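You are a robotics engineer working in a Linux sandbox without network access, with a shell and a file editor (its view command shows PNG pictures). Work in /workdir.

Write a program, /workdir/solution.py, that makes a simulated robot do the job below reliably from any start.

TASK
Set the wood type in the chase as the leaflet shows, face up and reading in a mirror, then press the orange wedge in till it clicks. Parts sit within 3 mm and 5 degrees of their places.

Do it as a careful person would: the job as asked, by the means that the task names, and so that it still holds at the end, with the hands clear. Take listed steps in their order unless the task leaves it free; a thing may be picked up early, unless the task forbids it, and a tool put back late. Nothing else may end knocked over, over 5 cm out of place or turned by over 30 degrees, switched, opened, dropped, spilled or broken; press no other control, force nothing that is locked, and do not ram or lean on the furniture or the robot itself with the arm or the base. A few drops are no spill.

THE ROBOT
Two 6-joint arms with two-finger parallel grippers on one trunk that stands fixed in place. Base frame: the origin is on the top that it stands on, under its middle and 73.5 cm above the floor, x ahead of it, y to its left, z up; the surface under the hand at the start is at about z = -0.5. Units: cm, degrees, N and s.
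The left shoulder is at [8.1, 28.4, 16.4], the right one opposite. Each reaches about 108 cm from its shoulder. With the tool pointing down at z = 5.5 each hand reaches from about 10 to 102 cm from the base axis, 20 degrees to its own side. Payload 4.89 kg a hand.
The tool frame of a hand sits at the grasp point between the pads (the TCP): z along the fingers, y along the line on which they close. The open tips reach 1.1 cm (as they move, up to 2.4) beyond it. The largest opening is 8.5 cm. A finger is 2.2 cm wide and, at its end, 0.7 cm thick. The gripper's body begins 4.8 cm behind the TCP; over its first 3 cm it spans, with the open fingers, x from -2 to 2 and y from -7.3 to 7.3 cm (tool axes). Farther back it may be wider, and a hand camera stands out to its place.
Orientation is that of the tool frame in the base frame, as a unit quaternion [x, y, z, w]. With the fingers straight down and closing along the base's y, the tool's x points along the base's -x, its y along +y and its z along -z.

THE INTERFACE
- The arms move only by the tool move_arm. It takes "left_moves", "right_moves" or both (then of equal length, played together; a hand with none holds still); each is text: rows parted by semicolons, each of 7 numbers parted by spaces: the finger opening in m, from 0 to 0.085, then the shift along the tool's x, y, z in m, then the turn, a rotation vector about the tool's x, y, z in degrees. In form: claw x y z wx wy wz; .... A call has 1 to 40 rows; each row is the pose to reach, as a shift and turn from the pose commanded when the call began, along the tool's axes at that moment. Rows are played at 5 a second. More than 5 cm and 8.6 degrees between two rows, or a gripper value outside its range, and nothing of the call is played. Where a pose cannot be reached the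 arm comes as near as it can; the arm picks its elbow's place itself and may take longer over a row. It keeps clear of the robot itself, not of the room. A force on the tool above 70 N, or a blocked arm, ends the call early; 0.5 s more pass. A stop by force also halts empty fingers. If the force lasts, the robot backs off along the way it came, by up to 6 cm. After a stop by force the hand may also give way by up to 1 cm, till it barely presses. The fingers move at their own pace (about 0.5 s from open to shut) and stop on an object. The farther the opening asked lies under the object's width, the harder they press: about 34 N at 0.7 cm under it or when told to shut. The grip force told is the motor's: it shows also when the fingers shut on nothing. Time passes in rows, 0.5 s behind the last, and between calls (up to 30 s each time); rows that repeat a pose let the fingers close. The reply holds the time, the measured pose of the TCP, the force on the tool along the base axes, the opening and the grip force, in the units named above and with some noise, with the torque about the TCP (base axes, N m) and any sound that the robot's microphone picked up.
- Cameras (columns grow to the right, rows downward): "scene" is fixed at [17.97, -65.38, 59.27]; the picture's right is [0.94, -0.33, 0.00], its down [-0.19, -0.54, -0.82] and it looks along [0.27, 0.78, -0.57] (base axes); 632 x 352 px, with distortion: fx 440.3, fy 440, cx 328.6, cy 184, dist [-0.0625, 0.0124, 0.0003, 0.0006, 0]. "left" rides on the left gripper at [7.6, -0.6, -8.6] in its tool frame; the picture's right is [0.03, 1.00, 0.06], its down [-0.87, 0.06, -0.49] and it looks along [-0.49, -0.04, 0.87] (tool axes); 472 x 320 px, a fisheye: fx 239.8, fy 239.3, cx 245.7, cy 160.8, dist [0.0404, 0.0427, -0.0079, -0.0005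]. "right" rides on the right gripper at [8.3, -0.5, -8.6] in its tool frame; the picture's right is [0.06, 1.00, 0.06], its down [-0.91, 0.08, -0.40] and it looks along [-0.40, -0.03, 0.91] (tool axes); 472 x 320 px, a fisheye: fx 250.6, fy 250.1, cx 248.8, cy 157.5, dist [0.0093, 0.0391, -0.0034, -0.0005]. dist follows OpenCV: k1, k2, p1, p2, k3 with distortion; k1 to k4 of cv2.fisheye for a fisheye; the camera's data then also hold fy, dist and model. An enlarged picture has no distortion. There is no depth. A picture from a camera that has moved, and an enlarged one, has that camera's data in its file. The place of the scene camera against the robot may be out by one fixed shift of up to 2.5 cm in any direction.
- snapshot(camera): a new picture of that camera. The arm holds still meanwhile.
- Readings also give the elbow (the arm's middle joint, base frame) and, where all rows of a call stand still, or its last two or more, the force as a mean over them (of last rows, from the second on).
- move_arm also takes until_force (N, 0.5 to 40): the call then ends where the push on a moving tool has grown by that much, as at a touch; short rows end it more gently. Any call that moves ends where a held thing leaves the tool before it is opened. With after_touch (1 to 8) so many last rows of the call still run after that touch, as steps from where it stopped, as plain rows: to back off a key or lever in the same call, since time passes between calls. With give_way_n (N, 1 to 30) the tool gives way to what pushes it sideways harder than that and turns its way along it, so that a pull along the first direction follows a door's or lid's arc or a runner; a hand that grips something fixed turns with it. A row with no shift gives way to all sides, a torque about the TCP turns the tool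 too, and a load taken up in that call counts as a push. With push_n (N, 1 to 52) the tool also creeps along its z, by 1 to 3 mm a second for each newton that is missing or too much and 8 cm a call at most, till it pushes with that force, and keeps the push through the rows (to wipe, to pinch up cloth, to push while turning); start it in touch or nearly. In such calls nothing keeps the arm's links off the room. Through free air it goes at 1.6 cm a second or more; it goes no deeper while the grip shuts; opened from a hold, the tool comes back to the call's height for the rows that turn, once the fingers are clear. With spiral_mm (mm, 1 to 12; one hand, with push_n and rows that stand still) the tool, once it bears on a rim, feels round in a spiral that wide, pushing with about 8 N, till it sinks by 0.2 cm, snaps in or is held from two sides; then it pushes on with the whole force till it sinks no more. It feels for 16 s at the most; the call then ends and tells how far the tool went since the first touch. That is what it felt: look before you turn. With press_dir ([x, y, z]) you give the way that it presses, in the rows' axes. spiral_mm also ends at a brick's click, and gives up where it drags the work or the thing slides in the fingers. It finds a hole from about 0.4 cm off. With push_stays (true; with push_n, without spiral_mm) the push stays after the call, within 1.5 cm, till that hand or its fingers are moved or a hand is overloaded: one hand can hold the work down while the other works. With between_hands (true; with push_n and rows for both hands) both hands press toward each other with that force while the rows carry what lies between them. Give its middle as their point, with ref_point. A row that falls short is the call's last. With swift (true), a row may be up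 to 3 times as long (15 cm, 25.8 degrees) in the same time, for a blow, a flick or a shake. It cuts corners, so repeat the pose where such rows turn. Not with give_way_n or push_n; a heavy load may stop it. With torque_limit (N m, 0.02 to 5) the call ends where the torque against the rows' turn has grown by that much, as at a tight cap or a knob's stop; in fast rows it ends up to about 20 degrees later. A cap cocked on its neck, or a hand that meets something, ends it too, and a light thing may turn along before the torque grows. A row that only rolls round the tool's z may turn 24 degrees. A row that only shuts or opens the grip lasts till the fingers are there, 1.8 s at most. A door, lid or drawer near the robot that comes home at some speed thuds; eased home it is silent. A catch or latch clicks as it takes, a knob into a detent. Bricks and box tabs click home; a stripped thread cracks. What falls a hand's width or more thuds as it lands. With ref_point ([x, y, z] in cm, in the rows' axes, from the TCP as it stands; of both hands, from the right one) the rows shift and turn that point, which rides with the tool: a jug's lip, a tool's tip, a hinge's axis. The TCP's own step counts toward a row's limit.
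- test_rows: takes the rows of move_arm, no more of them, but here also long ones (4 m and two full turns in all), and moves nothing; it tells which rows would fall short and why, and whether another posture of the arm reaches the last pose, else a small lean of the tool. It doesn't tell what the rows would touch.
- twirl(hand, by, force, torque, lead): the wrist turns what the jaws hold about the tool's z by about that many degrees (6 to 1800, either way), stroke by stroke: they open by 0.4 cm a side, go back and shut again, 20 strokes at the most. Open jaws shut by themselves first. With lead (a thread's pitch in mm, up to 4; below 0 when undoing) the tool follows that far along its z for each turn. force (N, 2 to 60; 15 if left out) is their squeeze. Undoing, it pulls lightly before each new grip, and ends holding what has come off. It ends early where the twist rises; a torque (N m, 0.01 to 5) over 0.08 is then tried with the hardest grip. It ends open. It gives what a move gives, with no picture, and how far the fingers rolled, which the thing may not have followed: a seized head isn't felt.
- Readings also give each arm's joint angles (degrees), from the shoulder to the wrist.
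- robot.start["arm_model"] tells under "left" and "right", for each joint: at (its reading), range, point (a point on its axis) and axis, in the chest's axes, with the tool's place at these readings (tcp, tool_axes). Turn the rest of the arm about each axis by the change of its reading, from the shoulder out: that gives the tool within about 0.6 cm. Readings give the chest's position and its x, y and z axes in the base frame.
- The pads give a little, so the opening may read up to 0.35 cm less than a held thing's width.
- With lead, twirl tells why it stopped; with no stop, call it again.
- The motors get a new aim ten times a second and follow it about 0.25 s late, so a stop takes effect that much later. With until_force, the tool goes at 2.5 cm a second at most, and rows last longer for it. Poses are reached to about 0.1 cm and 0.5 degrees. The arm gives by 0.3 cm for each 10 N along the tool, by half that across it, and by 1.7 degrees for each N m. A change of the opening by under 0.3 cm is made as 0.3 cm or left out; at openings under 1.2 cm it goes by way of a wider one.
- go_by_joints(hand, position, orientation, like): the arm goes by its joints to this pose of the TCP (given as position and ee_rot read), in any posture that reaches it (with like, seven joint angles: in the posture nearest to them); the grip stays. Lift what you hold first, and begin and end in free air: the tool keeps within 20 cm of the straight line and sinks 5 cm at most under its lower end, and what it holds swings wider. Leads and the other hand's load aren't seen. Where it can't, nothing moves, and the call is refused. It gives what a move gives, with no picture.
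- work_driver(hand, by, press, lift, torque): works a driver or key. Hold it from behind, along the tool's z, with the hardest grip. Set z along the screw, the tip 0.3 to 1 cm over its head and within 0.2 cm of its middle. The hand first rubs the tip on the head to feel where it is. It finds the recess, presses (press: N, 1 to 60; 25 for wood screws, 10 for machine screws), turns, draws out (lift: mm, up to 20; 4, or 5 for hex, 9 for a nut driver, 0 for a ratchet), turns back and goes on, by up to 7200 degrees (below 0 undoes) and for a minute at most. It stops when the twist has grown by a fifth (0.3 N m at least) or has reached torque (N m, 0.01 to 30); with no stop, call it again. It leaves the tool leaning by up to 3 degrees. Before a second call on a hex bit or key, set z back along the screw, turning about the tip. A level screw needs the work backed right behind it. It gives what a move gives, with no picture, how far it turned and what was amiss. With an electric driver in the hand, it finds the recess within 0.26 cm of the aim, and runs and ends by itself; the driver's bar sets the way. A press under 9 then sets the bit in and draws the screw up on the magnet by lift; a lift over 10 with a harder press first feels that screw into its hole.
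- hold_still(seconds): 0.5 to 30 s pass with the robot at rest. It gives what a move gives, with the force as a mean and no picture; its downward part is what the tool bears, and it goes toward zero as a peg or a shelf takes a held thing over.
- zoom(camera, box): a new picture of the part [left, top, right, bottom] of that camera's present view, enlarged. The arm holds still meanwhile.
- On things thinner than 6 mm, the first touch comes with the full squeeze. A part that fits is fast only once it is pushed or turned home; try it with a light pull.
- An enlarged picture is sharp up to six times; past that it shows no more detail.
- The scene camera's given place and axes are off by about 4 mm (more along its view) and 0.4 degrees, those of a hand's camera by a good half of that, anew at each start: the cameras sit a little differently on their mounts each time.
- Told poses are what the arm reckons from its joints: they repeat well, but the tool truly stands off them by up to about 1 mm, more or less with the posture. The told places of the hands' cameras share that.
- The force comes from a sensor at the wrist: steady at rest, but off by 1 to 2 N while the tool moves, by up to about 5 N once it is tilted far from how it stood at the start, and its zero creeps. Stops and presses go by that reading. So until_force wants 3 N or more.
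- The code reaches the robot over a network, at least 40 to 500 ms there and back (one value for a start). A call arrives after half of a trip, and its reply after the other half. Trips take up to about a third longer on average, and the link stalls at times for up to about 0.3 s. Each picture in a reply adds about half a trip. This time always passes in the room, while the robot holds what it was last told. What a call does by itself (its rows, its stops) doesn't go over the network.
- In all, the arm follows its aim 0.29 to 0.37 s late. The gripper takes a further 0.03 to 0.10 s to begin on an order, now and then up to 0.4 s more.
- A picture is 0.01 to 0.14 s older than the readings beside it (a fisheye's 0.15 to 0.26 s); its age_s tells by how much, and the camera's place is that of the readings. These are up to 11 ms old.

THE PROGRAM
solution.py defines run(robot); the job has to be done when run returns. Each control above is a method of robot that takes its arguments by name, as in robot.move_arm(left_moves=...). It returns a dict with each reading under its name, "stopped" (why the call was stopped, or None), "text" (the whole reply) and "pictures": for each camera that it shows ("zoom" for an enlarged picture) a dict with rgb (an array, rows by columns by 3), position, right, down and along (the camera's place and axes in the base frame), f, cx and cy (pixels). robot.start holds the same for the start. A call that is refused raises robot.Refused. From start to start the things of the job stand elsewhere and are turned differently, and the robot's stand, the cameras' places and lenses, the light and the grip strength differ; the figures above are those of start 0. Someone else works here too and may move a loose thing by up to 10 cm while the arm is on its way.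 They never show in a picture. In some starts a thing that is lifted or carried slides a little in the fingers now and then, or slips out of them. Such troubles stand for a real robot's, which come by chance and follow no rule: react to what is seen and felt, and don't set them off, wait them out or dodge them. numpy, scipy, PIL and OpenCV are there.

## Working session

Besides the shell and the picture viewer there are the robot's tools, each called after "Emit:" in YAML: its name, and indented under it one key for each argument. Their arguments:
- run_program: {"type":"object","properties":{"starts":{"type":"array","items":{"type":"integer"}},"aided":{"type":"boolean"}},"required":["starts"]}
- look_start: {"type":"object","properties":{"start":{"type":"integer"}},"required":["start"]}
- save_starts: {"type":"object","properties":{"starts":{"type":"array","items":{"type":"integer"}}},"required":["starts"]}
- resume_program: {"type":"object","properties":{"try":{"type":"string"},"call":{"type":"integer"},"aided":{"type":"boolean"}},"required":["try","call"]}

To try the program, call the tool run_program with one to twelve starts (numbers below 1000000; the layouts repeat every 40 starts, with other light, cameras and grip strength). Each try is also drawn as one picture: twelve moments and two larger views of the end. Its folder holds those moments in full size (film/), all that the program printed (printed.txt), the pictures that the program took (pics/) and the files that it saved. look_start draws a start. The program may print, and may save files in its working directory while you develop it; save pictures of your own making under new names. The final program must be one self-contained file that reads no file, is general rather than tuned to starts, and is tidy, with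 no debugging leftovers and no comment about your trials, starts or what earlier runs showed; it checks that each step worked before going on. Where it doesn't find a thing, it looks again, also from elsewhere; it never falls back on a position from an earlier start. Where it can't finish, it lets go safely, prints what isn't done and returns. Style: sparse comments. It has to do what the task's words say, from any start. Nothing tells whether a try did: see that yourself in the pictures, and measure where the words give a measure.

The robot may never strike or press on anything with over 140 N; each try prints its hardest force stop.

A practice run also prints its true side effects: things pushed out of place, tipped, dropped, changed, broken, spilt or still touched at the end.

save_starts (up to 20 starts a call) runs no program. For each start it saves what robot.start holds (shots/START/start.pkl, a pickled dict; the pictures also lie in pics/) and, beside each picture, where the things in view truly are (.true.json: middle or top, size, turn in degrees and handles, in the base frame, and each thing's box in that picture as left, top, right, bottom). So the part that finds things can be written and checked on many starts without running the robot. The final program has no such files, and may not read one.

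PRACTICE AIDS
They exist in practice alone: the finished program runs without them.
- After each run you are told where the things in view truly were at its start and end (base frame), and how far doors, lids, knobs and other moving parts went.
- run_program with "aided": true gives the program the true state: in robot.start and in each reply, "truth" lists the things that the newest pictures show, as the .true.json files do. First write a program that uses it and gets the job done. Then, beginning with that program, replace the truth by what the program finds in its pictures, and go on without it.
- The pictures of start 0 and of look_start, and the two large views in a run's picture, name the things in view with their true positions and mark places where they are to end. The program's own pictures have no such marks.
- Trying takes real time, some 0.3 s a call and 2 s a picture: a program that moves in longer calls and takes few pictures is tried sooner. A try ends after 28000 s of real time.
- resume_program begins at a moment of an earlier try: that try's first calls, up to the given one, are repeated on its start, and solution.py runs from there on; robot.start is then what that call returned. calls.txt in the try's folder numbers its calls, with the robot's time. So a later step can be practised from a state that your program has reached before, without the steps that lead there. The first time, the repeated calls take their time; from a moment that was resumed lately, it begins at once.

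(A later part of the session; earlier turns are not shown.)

```bash
cd /workdir && ls && wc -l src/* && cat build.sh && cat src/a_geom.py src/b_parts.py
```

```text
__pycache__
base.py
build.sh
dev.py
gath.py
keep
maps.py
mont.py
old_geom.py
pics
runs
shots
solution.py
src
src_v1
st.py
st2.py
start0
t1.py
t10.py
t11.py
t12.py
t13.py
t14.py
t15.py
t16.py
t2.py
t3.py
t4.py
t5.py
t6.py
t7.py
t8.py
t9.py
t9f.py
tr.py
tri.py
v
x1.py
x2.py
  113 src/a_geom.py
  150 src/b_parts.py
  383 src/c_see.py
   54 src/d_room.py
  162 src/e_arm.py
  191 src/f_plan.py
  435 src/g_job.py
 1488 total
#!/bin/bash
cd /workdir; cat src/[a-e]_*.py ${@:-src/[f-z]_*.py} > solution.py; python3 -m py_compile solution.py && wc -l solution.py
"""Set THANK(heart)YOU in the chase, mirrored and face up, then lock the line with the wedge.

Lengths are in cm, angles in degrees, forces in N. Poses are 4 x 4 matrices in the base frame.
"""
import contextlib
import functools
import itertools

import cv2
import numpy as np
from numpy.linalg import inv
from scipy import ndimage
from scipy.optimize import least_squares
from scipy.spatial.transform import Rotation

UP = np.array([0.0, 0.0, 1.0])
DOWN = np.diag([-1.0, 1.0, -1.0, 1.0])
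CUBE = np.array(list(itertools.product((-1.0, 0.0, 1.0), repeat=3)))


class Trouble(Exception):
    """A step that did not work."""


# ---------------------------------------------------------------- geometry

def frame(position=(0.0, 0.0, 0.0), rotation=np.eye(3)):
    shape = np.broadcast_shapes(np.shape(position)[:-1], np.shape(rotation)[:-2])
    pose = np.zeros(shape + (4, 4))
    pose[..., :3, :3], pose[..., :3, 3], pose[..., 3, 3] = rotation, position, 1.0
    return pose


def shift(x=0.0, y=0.0, z=0.0):
    return frame(np.stack(np.broadcast_arrays(x, y, z), -1))


def turn(axis, angle):
    return nudge(np.multiply.outer(angle, np.eye(6)['xyz'.index(axis) + 3]))


def nudge(step):
    """The pose of a shift (3 numbers) and a rotation vector (3 more)."""
    step = np.asarray(step, float)
    return frame(step[..., :3], Rotation.from_rotvec(step[..., 3:], degrees=True).as_matrix())


def step_of(pose):
    spin = Rotation.from_matrix(pose[..., :3, :3]).as_rotvec(degrees=True)
    return np.concatenate([pose[..., :3, 3], spin], -1)


def origin(pose):
    return pose[..., :3, 3]


def carry(pose, points):
    points = np.asarray(points, float)
    moved = points @ np.swapaxes(pose[..., :3, :3], -1, -2)
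    return moved + (origin(pose) if pose.ndim == 2 else origin(pose)[..., None, :])


def norm(v):
    return np.linalg.norm(v, axis=-1)


def unit(v):
    return v / (norm(v)[..., None] + 1e-12)


def wrap(angle):
    return (angle + 180.0) % 360.0 - 180.0


def bearing(v):
    return np.degrees(np.arctan2(v[..., 1], v[..., 0]))


def alike(pose, poses, distance, angle):
    step = step_of(inv(pose) @ poses)
    return (norm(step[..., :3]) < distance) & (norm(step[..., 3:]) < angle)


def levelled(pose):
    """The nearest pose that has one axis upright."""
    axis = pose[:3, np.argmax(np.abs(pose[2, :3]))]
    lean = np.cross(axis * np.sign(axis[2]), UP)
    return frame(origin(pose), Rotation.from_rotvec(unit(lean) * np.arcsin(norm(lean))).as_matrix() @ pose[:3, :3])


def lattice(*axes):
    return np.stack(np.meshgrid(*axes, indexing='ij'), -1)


def around(reach, spacing):
    count = int(round(reach / spacing))
    return np.arange(-count, count + 1) * spacing


def box_distance(points, pose, half):
    excess = np.abs(carry(inv(pose), points)) - half
    return norm(np.maximum(excess, 0.0)) + np.minimum(excess.max(-1), 0.0)


def hidden(eye, points, boxes):
    """Which points lie behind one of the boxes (pose, half size) as seen from the eye."""
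    result = np.zeros(len(points), bool)
    for pose, half in boxes:
        start = carry(inv(pose), eye)
        ray = carry(inv(pose), points) - start + 1e-9
        limits = np.sort([(-half - start) / ray, (half - start) / ray], axis=0)
        result |= limits[0].max(-1) < np.minimum(limits[1].min(-1), 1.0)
    return result


# ---------------------------------------------------------------- the parts at nominal size

def symmetric(*half):
    return list(half) + [(-x, y) for x, y in half[::-1] if x]


def heart_outline():
    lobe = np.radians(np.linspace(-42, 140, 8))
    return symmetric((0, -1.125), *zip(0.55 + 0.62 * np.cos(lobe), 0.435 + 0.62 * np.sin(lobe)), (0, 0.72))


# The leaflet's order, starting at the yellow arrow.
LINE = ['T', 'H', 'A', 'N', 'K', 'heart', 'Y', 'O', 'U']
WIDTHS = {'T': 2.0, 'H': 2.2, 'A': 2.3, 'N': 2.25, 'K': 2.15, 'heart': 2.7, 'Y': 2.1, 'O': 2.35, 'U': 2.05,
          'E': 1.95, 'L': 1.8, 'wedge': 1.6}
LENGTH, HEIGHT, RELIEF = 3.0, 2.1, 0.2
CHAMFER = (0.2, 0.7)
SLOT_LENGTH, SLOT_WIDTH, SLOT_DEPTH, RAIL, RIM_HEIGHT = 22.0, 3.13, 1.0, 1.15, 1.8

# The mirrored faces as seen from above: outline counter-clockwise, then a hole clockwise.
GLYPHS = {
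    'T': [symmetric((0.235, -1.26), (0.235, 0.8), (0.815, 0.8), (0.815, 1.26))],
    'H': [symmetric((0.44, -0.235), (0.44, -1.26), (0.905, -1.26), (0.905, 1.26), (0.44, 1.26), (0.44, 0.235))],
    'A': [symmetric((0.335, -0.795), (0.485, -1.26), (0.96, -1.26), (0.275, 1.26)),
          symmetric((0, 0.455), (0.215, -0.3))],
    'N': [[(0.93, -1.26), (0.93, 1.26), (0.39, 1.26), (-0.45, -0.36), (-0.45, 1.26),
           (-0.93, 1.26), (-0.93, -1.26), (-0.39, -1.26), (0.45, 0.36), (0.45, -1.26)]],
    'K': [[(0.89, -1.26), (0.89, 1.26), (0.42, 1.26), (0.42, 0.345), (-0.28, 1.26), (-0.89, 1.26),
           (-0.12, 0.265), (-0.89, -1.26), (-0.35, -1.26), (0.2, -0.155), (0.42, -0.435), (0.42, -1.26)]],
    'heart': [heart_outline()],
    'Y': [symmetric((0.235, -1.26), (0.235, -0.245), (0.855, 1.15), (0.855, 1.26), (0.405, 1.26), (0, 0.385))],
    'O': [symmetric((0.49, -1.26), (0.975, -0.87), (0.975, 0.87), (0.49, 1.26)),
          symmetric((0.3, 0.79), (0.49, 0.63), (0.49, -0.63), (0.3, -0.79))],
    'U': [symmetric((0.43, -1.26), (0.835, -0.875), (0.835, 1.26), (0.37, 1.26), (0.37, -0.655), (0.21, -0.8))],
    'E': [[(0.76, -1.26), (0.76, 1.26), (-0.76, 1.26), (-0.76, 0.79), (0.33, 0.79), (0.33, 0.235), (-0.45, 0.235),
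           (-0.45, -0.235), (0.33, -0.235), (0.33, -0.79), (-0.76, -0.79), (-0.76, -1.26)]],
    'L': [[(0.7, -1.26), (0.7, 1.26), (0.29, 1.26), (0.29, -0.78), (-0.7, -0.78), (-0.7, -1.26)]],
}
SPARES = ('E', 'L')
REVERSIBLE = ('H', 'N', 'O', 'wedge')


def ring(points):
    return zip(points, np.roll(points, -1, axis=0))


def rectangle(x, y, z):
    return np.array([[x, -y, z], [x, y, z], [-x, y, z], [-x, -y, z]], float)


def trace(edges, spacing, margin):
    """Points along edges (start, end, ...), away from their ends, each with its edge's direction and further data."""
    rows = []
    for a, b, *data in edges:
        length = norm(b - a) - 2 * margin
        count = int(length / spacing + 0.9)
        rows += [(a + unit(b - a) * (margin + length * (k + 0.5) / count), unit(b - a), *data) for k in range(count)]
    return [np.array(column) for column in zip(*rows)]


def half_size(name):
    return np.array([WIDTHS[name], LENGTH, HEIGHT + RELIEF * (name == 'wedge')]) / 2


@functools.lru_cache(maxsize=None)
def edge_model(name):
    """Edge points and directions, the normals of the two faces there, and how many of these must be seen (least, most).

    The shorter a normal, the more squarely its face must be seen to count.
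    """
    (x, y, z), (inset, rise) = half_size(name), CHAMFER
    levels = [rectangle(x, y, -z), rectangle(x, y, z)]
    if name == 'wedge':
        levels[:1] = [rectangle(x - inset, y - inset, -z), rectangle(x, y, rise - z)]
    sides = [np.array([low[k - 1], low[k], high[k], high[k - 1]]) for low, high in zip(levels, levels[1:]) for k in range(4)]
    creases = {}
    for face in sides + [levels[0][::-1], levels[-1]]:
        normal = unit(np.cross(face[1] - face[0], face[2] - face[1]))
        for a, b in ring(face):
            creases.setdefault(tuple(np.round(a + b, 3)), [a, b]).append(normal)
    edges = [(a, b, (m, n), (1, 2 if m @ n < 0.8 else 1)) for a, b, m, n in creases.values()]
    for polygon in GLYPHS.get(name, []):
        for a, b in ring(np.array([(*corner, z) for corner in polygon])):
            wall = 99 * unit(np.cross(b - a, UP))
            edges += [(a, b, (UP / 6, wall), (2, 2)), (a + RELIEF * UP, b + RELIEF * UP, (UP / 6, -wall), (2, 2))]
    return trace(edges, 0.22, 0.08)


class Part:
    """A type block or the wedge: x across its width, y to the letter's top, z out of its face."""

    def __init__(self, name, scale, pose=None):
        self.name, self.scale, self.pose = name, scale, pose
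        self.score = 0.0
        self.seated = False

    @property
    def half(self):
        return self.scale * half_size(self.name)

    def box(self):
        return self.pose, self.half

    def rank(self):
        """How far to believe it against another reading of the same place."""
        return 2.0 if self.seated else self.score - 0.1 * (self.name in SPARES)

    def half_height(self, pose):
        return np.abs(pose[..., 2, :3]) @ self.half

    def edges(self, poses, chosen):
        """The chosen edge points and their directions, at these poses."""
        points, directions = edge_model(self.name)[:2]
        return carry(poses, self.scale * points[chosen]), directions[chosen] @ np.swapaxes(poses[..., :3, :3], -1, -2)

    def facing(self, poses, eye):
        """Which edge points show toward an eye, at each of these poses."""
        points, _, normals, counts = edge_model(self.name)
        eyes = np.einsum('...ij,...i', poses[..., :3, :3], eye - origin(poses)) / self.scale
        count = sum(eyes @ normals[:, k].T - np.sum(points * normals[:, k], 1) > 0.06 * norm(eyes)[..., None] for k in (0, 1))
        return (counts[:, 0] <= count) & (count <= counts[:, 1])


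class Chase:
    """Its frame lies in the middle of the slot at rim height; the line starts at +x, letters point to +y."""

    def __init__(self, pose, scale):
        self.pose, self.scale = pose, scale

    @property
    def table(self):
        return self.pose[2, 3] - RIM_HEIGHT * self.scale

    def outline(self):
        return trace(ring(rectangle(SLOT_LENGTH / 2, SLOT_WIDTH / 2, 0.0)), 0.25, 0.2)

    def boxes(self):
        sizes = [(12.2, 2.75, RIM_HEIGHT), (12.5, 3.5, 0.85), (14.8, 1.2, 1.3)]
        return [(self.pose @ shift(z=self.scale * (z / 2 - RIM_HEIGHT)), self.scale * np.array([x, y, z / 2]))
                for x, y, z in sizes]

    def seat(self, part):
        """A part's pose in the finished line."""
        if part.name == 'wedge':
            along = (SLOT_LENGTH + sum(WIDTHS[name] for name in LINE)) / 2
        else:
            along = sum(WIDTHS[name] for name in LINE[:LINE.index(part.name)]) + WIDTHS[part.name] / 2
        return self.pose @ shift(self.scale * (SLOT_LENGTH / 2 - along), 0.0, part.half[2] - self.scale * SLOT_DEPTH)
```

```bash
cd /workdir && cat src/c_see.py
```

```text
# ---------------------------------------------------------------- pictures

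RIM_TINT = np.float32([-0.5, 1.0, 0.0])
INK_TINT = np.float32([0.0, 1.0, -0.5])
MOUNT_PLAY = [0.25, 0.25, 0.3, 0.25, 0.25, 0.25]
ON_TABLE = [0.2, 0.2, 0.1, 0.01, 0.01, 4.0]


class View:
    """A picture of a hand's camera."""

    def __init__(self, data, side, screens=()):
        self.rgb = cv2.GaussianBlur(data['rgb'].astype(np.float32), (0, 0), 0.8)
        self.side, self.screens = side, list(screens)
        self.told = frame(data['position'], np.transpose([data['right'], data['down'], data['along']]))
        self.focal = np.array([data['f'], data.get('fy', data['f'])])
        self.centre = np.array([data['cx'], data['cy']])
        self.fisheye = data['dist'] if data.get('model') == 'fisheye' else None
        self.size = np.array(self.rgb.shape[1::-1])
        self.mount(np.eye(4))

    def mount(self, correction):
        """Corrects how the camera sits on the hand."""
        pose = self.told @ correction
        self.eye, self.inverse = origin(pose), inv(pose)
        return self

    def project(self, points):
        q = carry(self.inverse, points)
        xy = q[..., :2] / np.maximum(q[..., 2:], 1e-3)
        if self.fisheye is not None:
            angle = np.minimum(np.arctan(norm(xy)), 1.4)[..., None]
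            xy = unit(xy) * angle * np.polyval([*self.fisheye[::-1], 1.0], angle ** 2)
        return xy * self.focal + self.centre

    def shows(self, points, margin=3):
        pixels = self.project(points)
        return np.all((pixels >= margin) & (pixels <= self.size - 1 - margin), axis=-1)

    def sees(self, points, screens=()):
        """Which points are in the picture and behind neither the fingers nor these boxes."""
        return self.shows(points, 6) & ~hidden(self.eye, points, self.screens + list(screens))

    def resolution(self, point):
        """Pixels per cm."""
        return self.focal[0] / norm(point - self.eye)

    def smooth(self, point, blur):
        return cv2.GaussianBlur(self.rgb, (0, 0), max(0.3, blur * self.resolution(point)))

    def normals(self, points, directions):
        along = unit(self.project(points + 0.05 * directions) - self.project(points))
        return along[..., ::-1] * [-1, 1]

    def logs(self):
        return np.log(cv2.GaussianBlur(self.rgb, (0, 0), 0.9) + 8.0)


def sample(image, pixels):
    flat = np.clip(pixels, -9, 9999).reshape(-1, 2).astype(np.float32)
    rows = np.resize(flat, (len(flat) // 1000 + 1, 1000, 2))
    values = cv2.remap(image, rows, None, cv2.INTER_LINEAR, borderMode=cv2.BORDER_REPLICATE)
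    return values.reshape(-1, *image.shape[2:])[:len(flat)].reshape(pixels.shape[:-1] + image.shape[2:])


def disc(radius):
    return (norm(lattice(around(radius, 1), around(radius, 1))) <= radius + 0.01).astype(np.uint8)


def tinted(colours, tint):
    return np.sqrt(colours + 10.0) if tint is None else (colours @ tint)[..., None] / 16


def edge_support(view, part, poses, chosen, tolerance):
    """For each pose, how clearly (0 to 1) the picture shows the chosen edge points of a part."""
    middle = origin(poses).mean(0)
    image = tinted(view.smooth(middle, tolerance / 2), None)
    facing = part.facing(poses, view.eye)
    chosen = chosen & facing.any(0)
    points, directions = part.edges(poses, chosen)
    pixels = view.project(points)
    across = view.normals(points, directions) * max(1.2, tolerance * view.resolution(middle))
    near, far = (norm(sample(image, pixels + k * across) - sample(image, pixels - k * across)) for k in (1, 2.2))
    clarity = near / (near + 0.8) * near / np.maximum(far, near + 1e-6) * view.shows(points)
    return np.sum(clarity * facing[:, chosen], 1) / (facing[:, chosen].sum(1) + 1)


def find_edges(view, points, directions, reach, tint=None):
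    """The strongest edge near each point: its pixel, its normal and a weight (which turns pixels into cm)."""
    middle = points.mean(0)
    resolution = view.resolution(middle)
    image = tinted(view.smooth(middle, reach / 12), tint)
    pixels, normals = view.project(points), view.normals(points, directions)
    offsets = np.linspace(-1, 1, 33) * max(3.0, reach * resolution)
    line = pixels[:, None] + offsets[:, None] * normals[:, None]
    across = normals[:, None] * max(1.0, reach * resolution / 10)
    along = normals[:, None, ::-1] * [1, -1] * 0.06 * resolution
    change = sum(sample(image, line + across + k * along) - sample(image, line - across + k * along) for k in (-1, 0, 1))
    change = change.reshape(len(points), len(offsets), -1) / 3
    strength = norm(change) if tint is None else np.maximum(change[..., 0], 0.0)
    best = np.argmax(strength * (1 - 0.5 * np.linspace(-1, 1, 33) ** 2), axis=1)
    window = np.abs(np.arange(33) - best[:, None]) <= 4
    peak = strength[np.arange(len(points)), best]
    mass = np.maximum(strength - 0.7 * peak[:, None], 0.0) * window + 1e-9
    offset = mass @ offsets / mass.sum(1)
    weight = peak / (peak + 0.5) * (np.abs(best - 16) < 16) * view.shows(points, 5)
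    return pixels + offset[:, None] * normals, normals, weight / resolution


def fit(arrange, priors, reaches, tint=None):
    """Finds the corrections (zero at first, of about the priors' size) that lay model edges on picture edges.

    arrange(corrections) gives a list of (view, points, directions) in the base frame.
    Returns the corrections and the share of the points that then lie on an edge.
    """
    priors = np.array(priors, float)
    values = np.zeros(len(priors))

    def residuals(x):
        miss = np.concatenate([np.sum((view.project(points) - pixels) * normals, -1) * weights
                               for (view, points, _), (pixels, normals, weights) in zip(arrange(x * priors), found)])
        return np.concatenate([8 * reach * np.sign(miss) * np.sqrt(np.log1p((6 * miss / reach) ** 2)), x])

    for reach in reaches:
        found = [find_edges(*item, reach, tint) for item in arrange(values * priors)]
        values = least_squares(residuals, values, max_nfev=12).x
    on_edge = []
    for (view, points, _), (pixels, normals, weights) in zip(arrange(values * priors), found):
        resolution = view.resolution(points.mean(0))
        miss = np.abs(np.sum((view.project(points) - pixels) * normals, -1))
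        on_edge.append((miss < max(1.0, 0.04 * resolution)) & (weights * resolution > 0.35))
    return values * priors, np.mean(np.concatenate(on_edge))


def fit_part(views, part, guesses, priors, screens=(), tries=1):
    """The part's pose, from the best few of the guesses, and its share of matching edge points.

    The priors tell how freely it may shift along and turn about a guess's own axes.
    """
    def visible(view, pose):
        return view.sees(part.edges(pose, slice(None))[0], screens)

    def arrange(step):
        return [(view, *part.edges(guess @ nudge(step), chosen)) for view, chosen in sights]

    best = guesses[len(guesses) // 2], 0.0
    promise = sum(edge_support(view, part, guesses, visible(view, best[0]), 0.1) for view in views)
    for _ in range(min(tries, len(guesses))):
        guess = guesses[np.argmax(promise)]
        promise[alike(guess, guesses, 0.2, 7)] = -1.0
        sights = [(view, visible(view, guess) & part.facing(guess, view.eye)) for view in views]
        sights = [(view, chosen) for view, chosen in sights if chosen.sum() > 20]
        if sights:
            step, support = fit(arrange, priors, (0.2, 0.12, 0.1))
            if support > best[1]:
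                best = guess @ nudge(step), support
    return best


def glyph_templates(scale, cell):
    """Each letter block's top at every 10 degrees: masks, and patterns of zero mean and unit length."""
    size, fine = 2 * int(2.0 * scale / cell) + 1, 4
    keys, masks, patterns = [], [], []
    for name, angle in itertools.product(GLYPHS, range(0, 360, 10)):
        top = rectangle(WIDTHS[name] / 2 - 0.03, LENGTH / 2 - 0.03, 0.0)[:, :2]
        layers = []
        for polygons in ([top], [top] + GLYPHS[name]):
            canvas = np.zeros((size * fine, size * fine), np.uint8)
            corners = [np.array(p) @ turn('z', angle)[:2, :2].T * scale / cell * fine + (size * fine - 1) / 2
                       for p in polygons]
            cv2.fillPoly(canvas, [np.round(c[:, ::-1] * 16).astype(np.int32) for c in corners], 1, shift=4)
            layers.append(cv2.resize(canvas.astype(np.float32), (size, size), interpolation=cv2.INTER_AREA).ravel())
        mask = (layers[0] > 0.7).astype(np.float32)
        keys.append((name, angle))
        masks.append(mask / mask.sum())
        patterns.append(unit(mask * (layers[1] - layers[1] @ masks[-1])) / np.sqrt(mask.sum()))
    return size, keys, np.transpose(masks), np.transpose(patterns).astype(np.float32)


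class Reader:
    """Reads the letters."""
    CELL = 0.16

    def __init__(self, chase):
        self.chase = chase
        self.size, self.keys, self.masks, self.patterns = glyph_templates(chase.scale, self.CELL)

    def plan_view(self, view, height):
        """The picture laid on a level plane, with the plane's points and where it is valid."""
        coarse = lattice(np.arange(-6, 85, 2.0), np.arange(-70, 105, 2.0), [self.chase.table + height])[:, :, 0]
        seen = coarse[view.shows(coarse) & (unit(view.eye - coarse)[..., 2] > 0.5)]
        seen = seen if len(seen) else coarse[0, :1]
        low, high = seen.min(0) - 2, seen.max(0) + 2
        points = lattice(*(np.arange(low[k], high[k], self.CELL) for k in (0, 1)), seen[:1, 2])[:, :, 0]
        colours = sample(view.smooth(np.median(seen, 0), self.CELL / 3), view.project(points))
        return colours, points, cv2.erode(view.shows(points).astype(np.uint8), disc(1.3 / self.CELL)) > 0

    def correlate(self, patches):
        patches = patches.reshape(-1, self.size ** 2)
        variance = patches ** 2 @ self.masks - (patches @ self.masks) ** 2
        return patches @ self.patterns / np.sqrt(np.maximum(variance, 0) + 4)

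    def match(self, view, part, pose):
        """How well the picture shows the block's letter if it has this pose; None where its face is turned away."""
        span = around(self.CELL * (self.size // 2), self.CELL)
        face = carry(pose, lattice(span, span, [part.half[2] + RELIEF / 2]))
        if unit(view.eye - origin(pose)) @ pose[:3, 2] < 0.25:
            return None
        ink = sample(view.smooth(origin(pose), self.CELL / 4), view.project(face)) @ INK_TINT
        return float(self.correlate(ink)[0, self.keys.index((part.name, 0))])

    def letters(self, view):
        """The blocks that show their letter, each with a score."""
        scale = self.chase.scale
        colours, points, valid = self.plan_view(view, scale * (HEIGHT + RELIEF / 2))
        ink = colours @ INK_TINT
        mean = cv2.blur(colours, (15, 15))
        spread = np.sqrt(np.maximum(cv2.blur(ink ** 2, (11, 11)) - cv2.blur(ink, (11, 11)) ** 2, 0))
        woody = (mean[..., 0] > 0.9 * mean[..., 1]) & (mean[..., 0] > mean[..., 2])
        cells = np.argwhere(valid & woody & (spread > 0.05 * mean[..., 1] + 1))
        windows = np.lib.stride_tricks.sliding_window_view(np.pad(ink, self.size // 2, 'edge'), (self.size,) * 2)
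        best, which = np.zeros(ink.shape, np.float32), np.zeros(ink.shape, int)
        for start in range(0, len(cells), 4000):
            index = tuple(cells[start:start + 4000].T)
            scores = self.correlate(windows[index])
            best[index], which[index] = scores.max(1), scores.argmax(1)
        found = []
        for cell in map(tuple, np.argwhere((best > 0.68) & (best == cv2.dilate(best, disc(2.0 / self.CELL))))):
            name, angle = self.keys[which[cell]]
            if name == 'heart' and colours[cell][0] < 1.25 * colours[cell][1]:
                continue
            part = Part(name, scale)
            guess = shift(*points[cell][:2], self.chase.table + part.half[2]) @ turn('z', angle + around(4, 2))
            part.pose, support = fit_part([view], part, guess, ON_TABLE)
            part.score = float(best[cell] + support) / 2
            found.append(part)
        return [part for part in found if part.score > 0.64]


def likeness(view, name, chase, point):
    """How much (0 to 1) each pixel has the part's colour: redder than the table, and yellower than the chase."""
    logs = view.logs()
    red, yellow = logs[..., 0] - logs[..., 1], logs[..., 1] - logs[..., 2]
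    green = yellow - 3 * red
    table = green > np.percentile(green, 75)
    red, yellow = red - np.median(red[table]), yellow - np.median(yellow[table])
    off_chase = np.ones_like(red)
    for pose, half in chase.boxes():
        corners = np.clip(view.project(carry(pose, CUBE * half)), -9999, 9999).astype(np.int32)
        cv2.fillConvexPoly(off_chase, cv2.convexHull(corners), 0.0)
    warm = np.clip((red - 0.3) / 0.4 if name == 'wedge' else (red - 0.08) / 0.08, 0, 1)
    share = cv2.morphologyEx(warm * np.clip((yellow + 0.3 - 0.3 * red) / 0.15, off_chase, 1), cv2.MORPH_OPEN, disc(2))
    return cv2.morphologyEx(share, cv2.MORPH_CLOSE, disc(0.45 * view.resolution(point)))


class Hull:
    """The space between two corners where the pictures agree on a part's colour and nothing known stands."""

    def __init__(self, views, name, chase, low, high, cell, is_free):
        self.low, self.cell = np.array(low), cell
        self.points = lattice(*(np.arange(a, b, cell) for a, b in zip(low, high)))
        points = self.points.reshape(-1, 3)
        total, count = np.zeros(len(points)), np.zeros(len(points))
        for view in views:
            seen = np.flatnonzero(view.shows(points))
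            seen = seen[view.sees(points[seen])]
            if len(seen):
                total[seen] += sample(likeness(view, name, chase, points[seen].mean(0)), view.project(points[seen]))
                count[seen] += 1
        values = (total / (count + 0.1)) ** 2
        values[values > 0.01] *= is_free(points[values > 0.01])
        self.values = values.reshape(self.points.shape[:3])

    def lumps(self):
        """The middles of lumps of a part's size, the most distinct first."""
        def blurred(size):
            return ndimage.uniform_filter(self.values, 2 * int(size / self.cell / 2) + 1, mode='constant')

        core = blurred(1.9)
        merit = core - 1.5 * blurred(5.5)
        peaks = (core > 0.15) & (merit > 0.1) & (merit == ndimage.maximum_filter(merit, int(4.0 / self.cell)))
        return self.points[peaks][np.argsort(-merit[peaks])]

    def holds(self, part, poses):
        """How much of the part lies inside, at each of these poses."""
        points = carry(poses, CUBE * (part.half - 0.15))
        return ndimage.map_coordinates(self.values, np.moveaxis(points - self.low, -1, 0) / self.cell, order=1).mean(-1)


def find_pose(views, part, hull, reader, screens):
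    """Fits a part that may lie any way round in the hull. Returns its pose and a score."""
    def merit(poses, tolerance):
        edges = np.mean([edge_support(view, part, poses, frame_edges, tolerance) for view in views], axis=0)
        return edges + hull.holds(part, poses)

    def letter_score(pose):
        matches = [reader.match(view, part, pose) for view in views] if part.name in GLYPHS else []
        return max([match for match in matches if match is not None], default=0.4)

    lumps = hull.lumps()
    if not len(lumps):
        return None, 0.0
    random = np.random.default_rng(0)
    frame_edges = (edge_model(part.name)[3][:, 0] == 1) & (np.arange(len(edge_model(part.name)[0])) % 3 == 1)
    poses = frame(lumps[0] + random.normal(0, 0.3, (60000, 3)), Rotation.random(60000, random).as_matrix())
    poses = poses[np.argsort(-hull.holds(part, poses))[:4000]]
    for tolerance, kept in ((0.25, 300), (0.18, 100), (0.12, 40)):
        poses = np.repeat(poses[np.argsort(-merit(poses, tolerance))[:kept]], 12, axis=0)
        poses = poses @ nudge(tolerance * random.normal(0, [0.4, 0.4, 0.4, 18, 18, 18], (len(poses), 6)))
    poses = poses[np.argsort(-merit(poses, 0.1))]
    fits = []
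    for _ in range(3):
        for quarter_turns in Rotation.create_group('O').as_matrix() if len(poses) else []:
            if np.abs(np.abs(quarter_turns) @ part.half - part.half).max() < 0.2:
                pose, support = fit_part(views, part, poses[:1] @ frame(rotation=quarter_turns), [0.2] * 3 + [5] * 3, screens)
                fits.append((support + letter_score(pose), pose, support * min(1.0, 0.4 + hull.holds(part, pose))))
        poses = poses[np.abs(np.abs(poses[:, :3, :3].swapaxes(1, 2) @ poses[:1, :3, :3]).max(1) - 1).max(1) > 0.02]
    return max(fits, key=lambda entry: entry[0])[1:]


def spot_chase(view):
    """A score and a rough guess for the chase in a wide picture: a pale rim round a red floor."""
    cell, guesses = 0.35, []
    x, y = np.abs(np.moveaxis(lattice(around(12.6, cell), around(3.2, cell)), -1, 0))
    for angle in range(0, 180, 2):
        plane = shift(35, 20, RIM_HEIGHT - 0.5) @ turn('z', angle)
        points = carry(plane, lattice(around(70, cell), around(45, cell), [0.0])[:, :, 0])
        colours = sample(view.rgb, view.project(points)) * view.shows(points)[..., None]
        pale = (colours[..., 1] + 8) / (colours[..., 0] + 8) + np.log(colours[..., 1] + 8) / 4
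        for scale in (0.95, 1.0, 1.05):
            outside = np.maximum(x / scale - SLOT_LENGTH / 2, y / scale - SLOT_WIDTH / 2)
            rim = np.clip((RAIL / 2 - np.abs(outside - RAIL / 2)) / cell + 0.5, 0, 1).astype(np.float32)
            score = cv2.matchTemplate(pale.astype(np.float32), rim, cv2.TM_CCOEFF_NORMED)
            index = np.unravel_index(np.argmax(score), score.shape)
            middle = points[index[0] + len(x) // 2, index[1] + x.shape[1] // 2]
            guesses.append((float(score[index]), Chase(frame(middle) @ turn('z', angle), scale)))
    return max(guesses, key=lambda guess: guess[0])


def fit_chase(chase, views, reaches, priors, mounts=None):
    """Refines the chase (x, y, z, turn, scale) and, if given, how each camera sits on its hand."""
    points, directions = chase.outline()
    inward = np.cross(UP, directions)
    sides = sorted({view.side for view in views}) if mounts is not None else []

    def unpack(values):
        moved = Chase(chase.pose @ shift(*values[:3]) @ turn('z', values[3]), chase.scale + values[4])
        return moved, {side: nudge(values[6 + 6 * k:12 + 6 * k]) for k, side in enumerate(sides)}

    def arrange(values):
        moved, corrections = unpack(values)
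        items = []
        for view, keep in zip(views, in_view):
            bloom = values[5] / view.resolution(origin(chase.pose))
            placed = carry(moved.pose, moved.scale * points[keep] + bloom * inward[keep])
            items.append((view.mount(corrections[view.side]) if sides else view, placed,
                          directions[keep] @ moved.pose[:3, :3].T))
        return items

    guessed = carry(chase.pose, chase.scale * points)
    in_view = [view.shows(guessed, 12) & view.sees(guessed) for view in views]
    if min(keep.sum() for keep in in_view) < 4:
        return chase, 0.0
    values, support = fit(arrange, [*priors, 1.0, *MOUNT_PLAY * len(sides)], reaches, RIM_TINT)
    moved, corrections = unpack(values)
    if sides:
        mounts.update(corrections)
    return moved, support


def arrow_evidence(chase, view):
    """Positive where the yellow arrow lies on the rail at the +x end, negative at the other."""
    def yellowness(sign):
        shaft = lattice(np.linspace(8.7, 10.2, 8), -SLOT_WIDTH / 2 - np.array([0.45, 0.55, 0.65]), [0.0])[:, :, 0]
        spots = [carry(chase.pose, chase.scale * shaft * [sign, sign * rail, 1]) for rail in (1, -1)]
        if not view.shows(np.array(spots)).all():
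            return 0.0
        arrow, plain = (sample(view.rgb, view.project(spot)) @ [0.5, 0.5, -1] for spot in spots)
        return max(0.0, np.median(arrow.max(1)) - np.median(plain.max(1)))

    return yellowness(1) - yellowness(-1)
```

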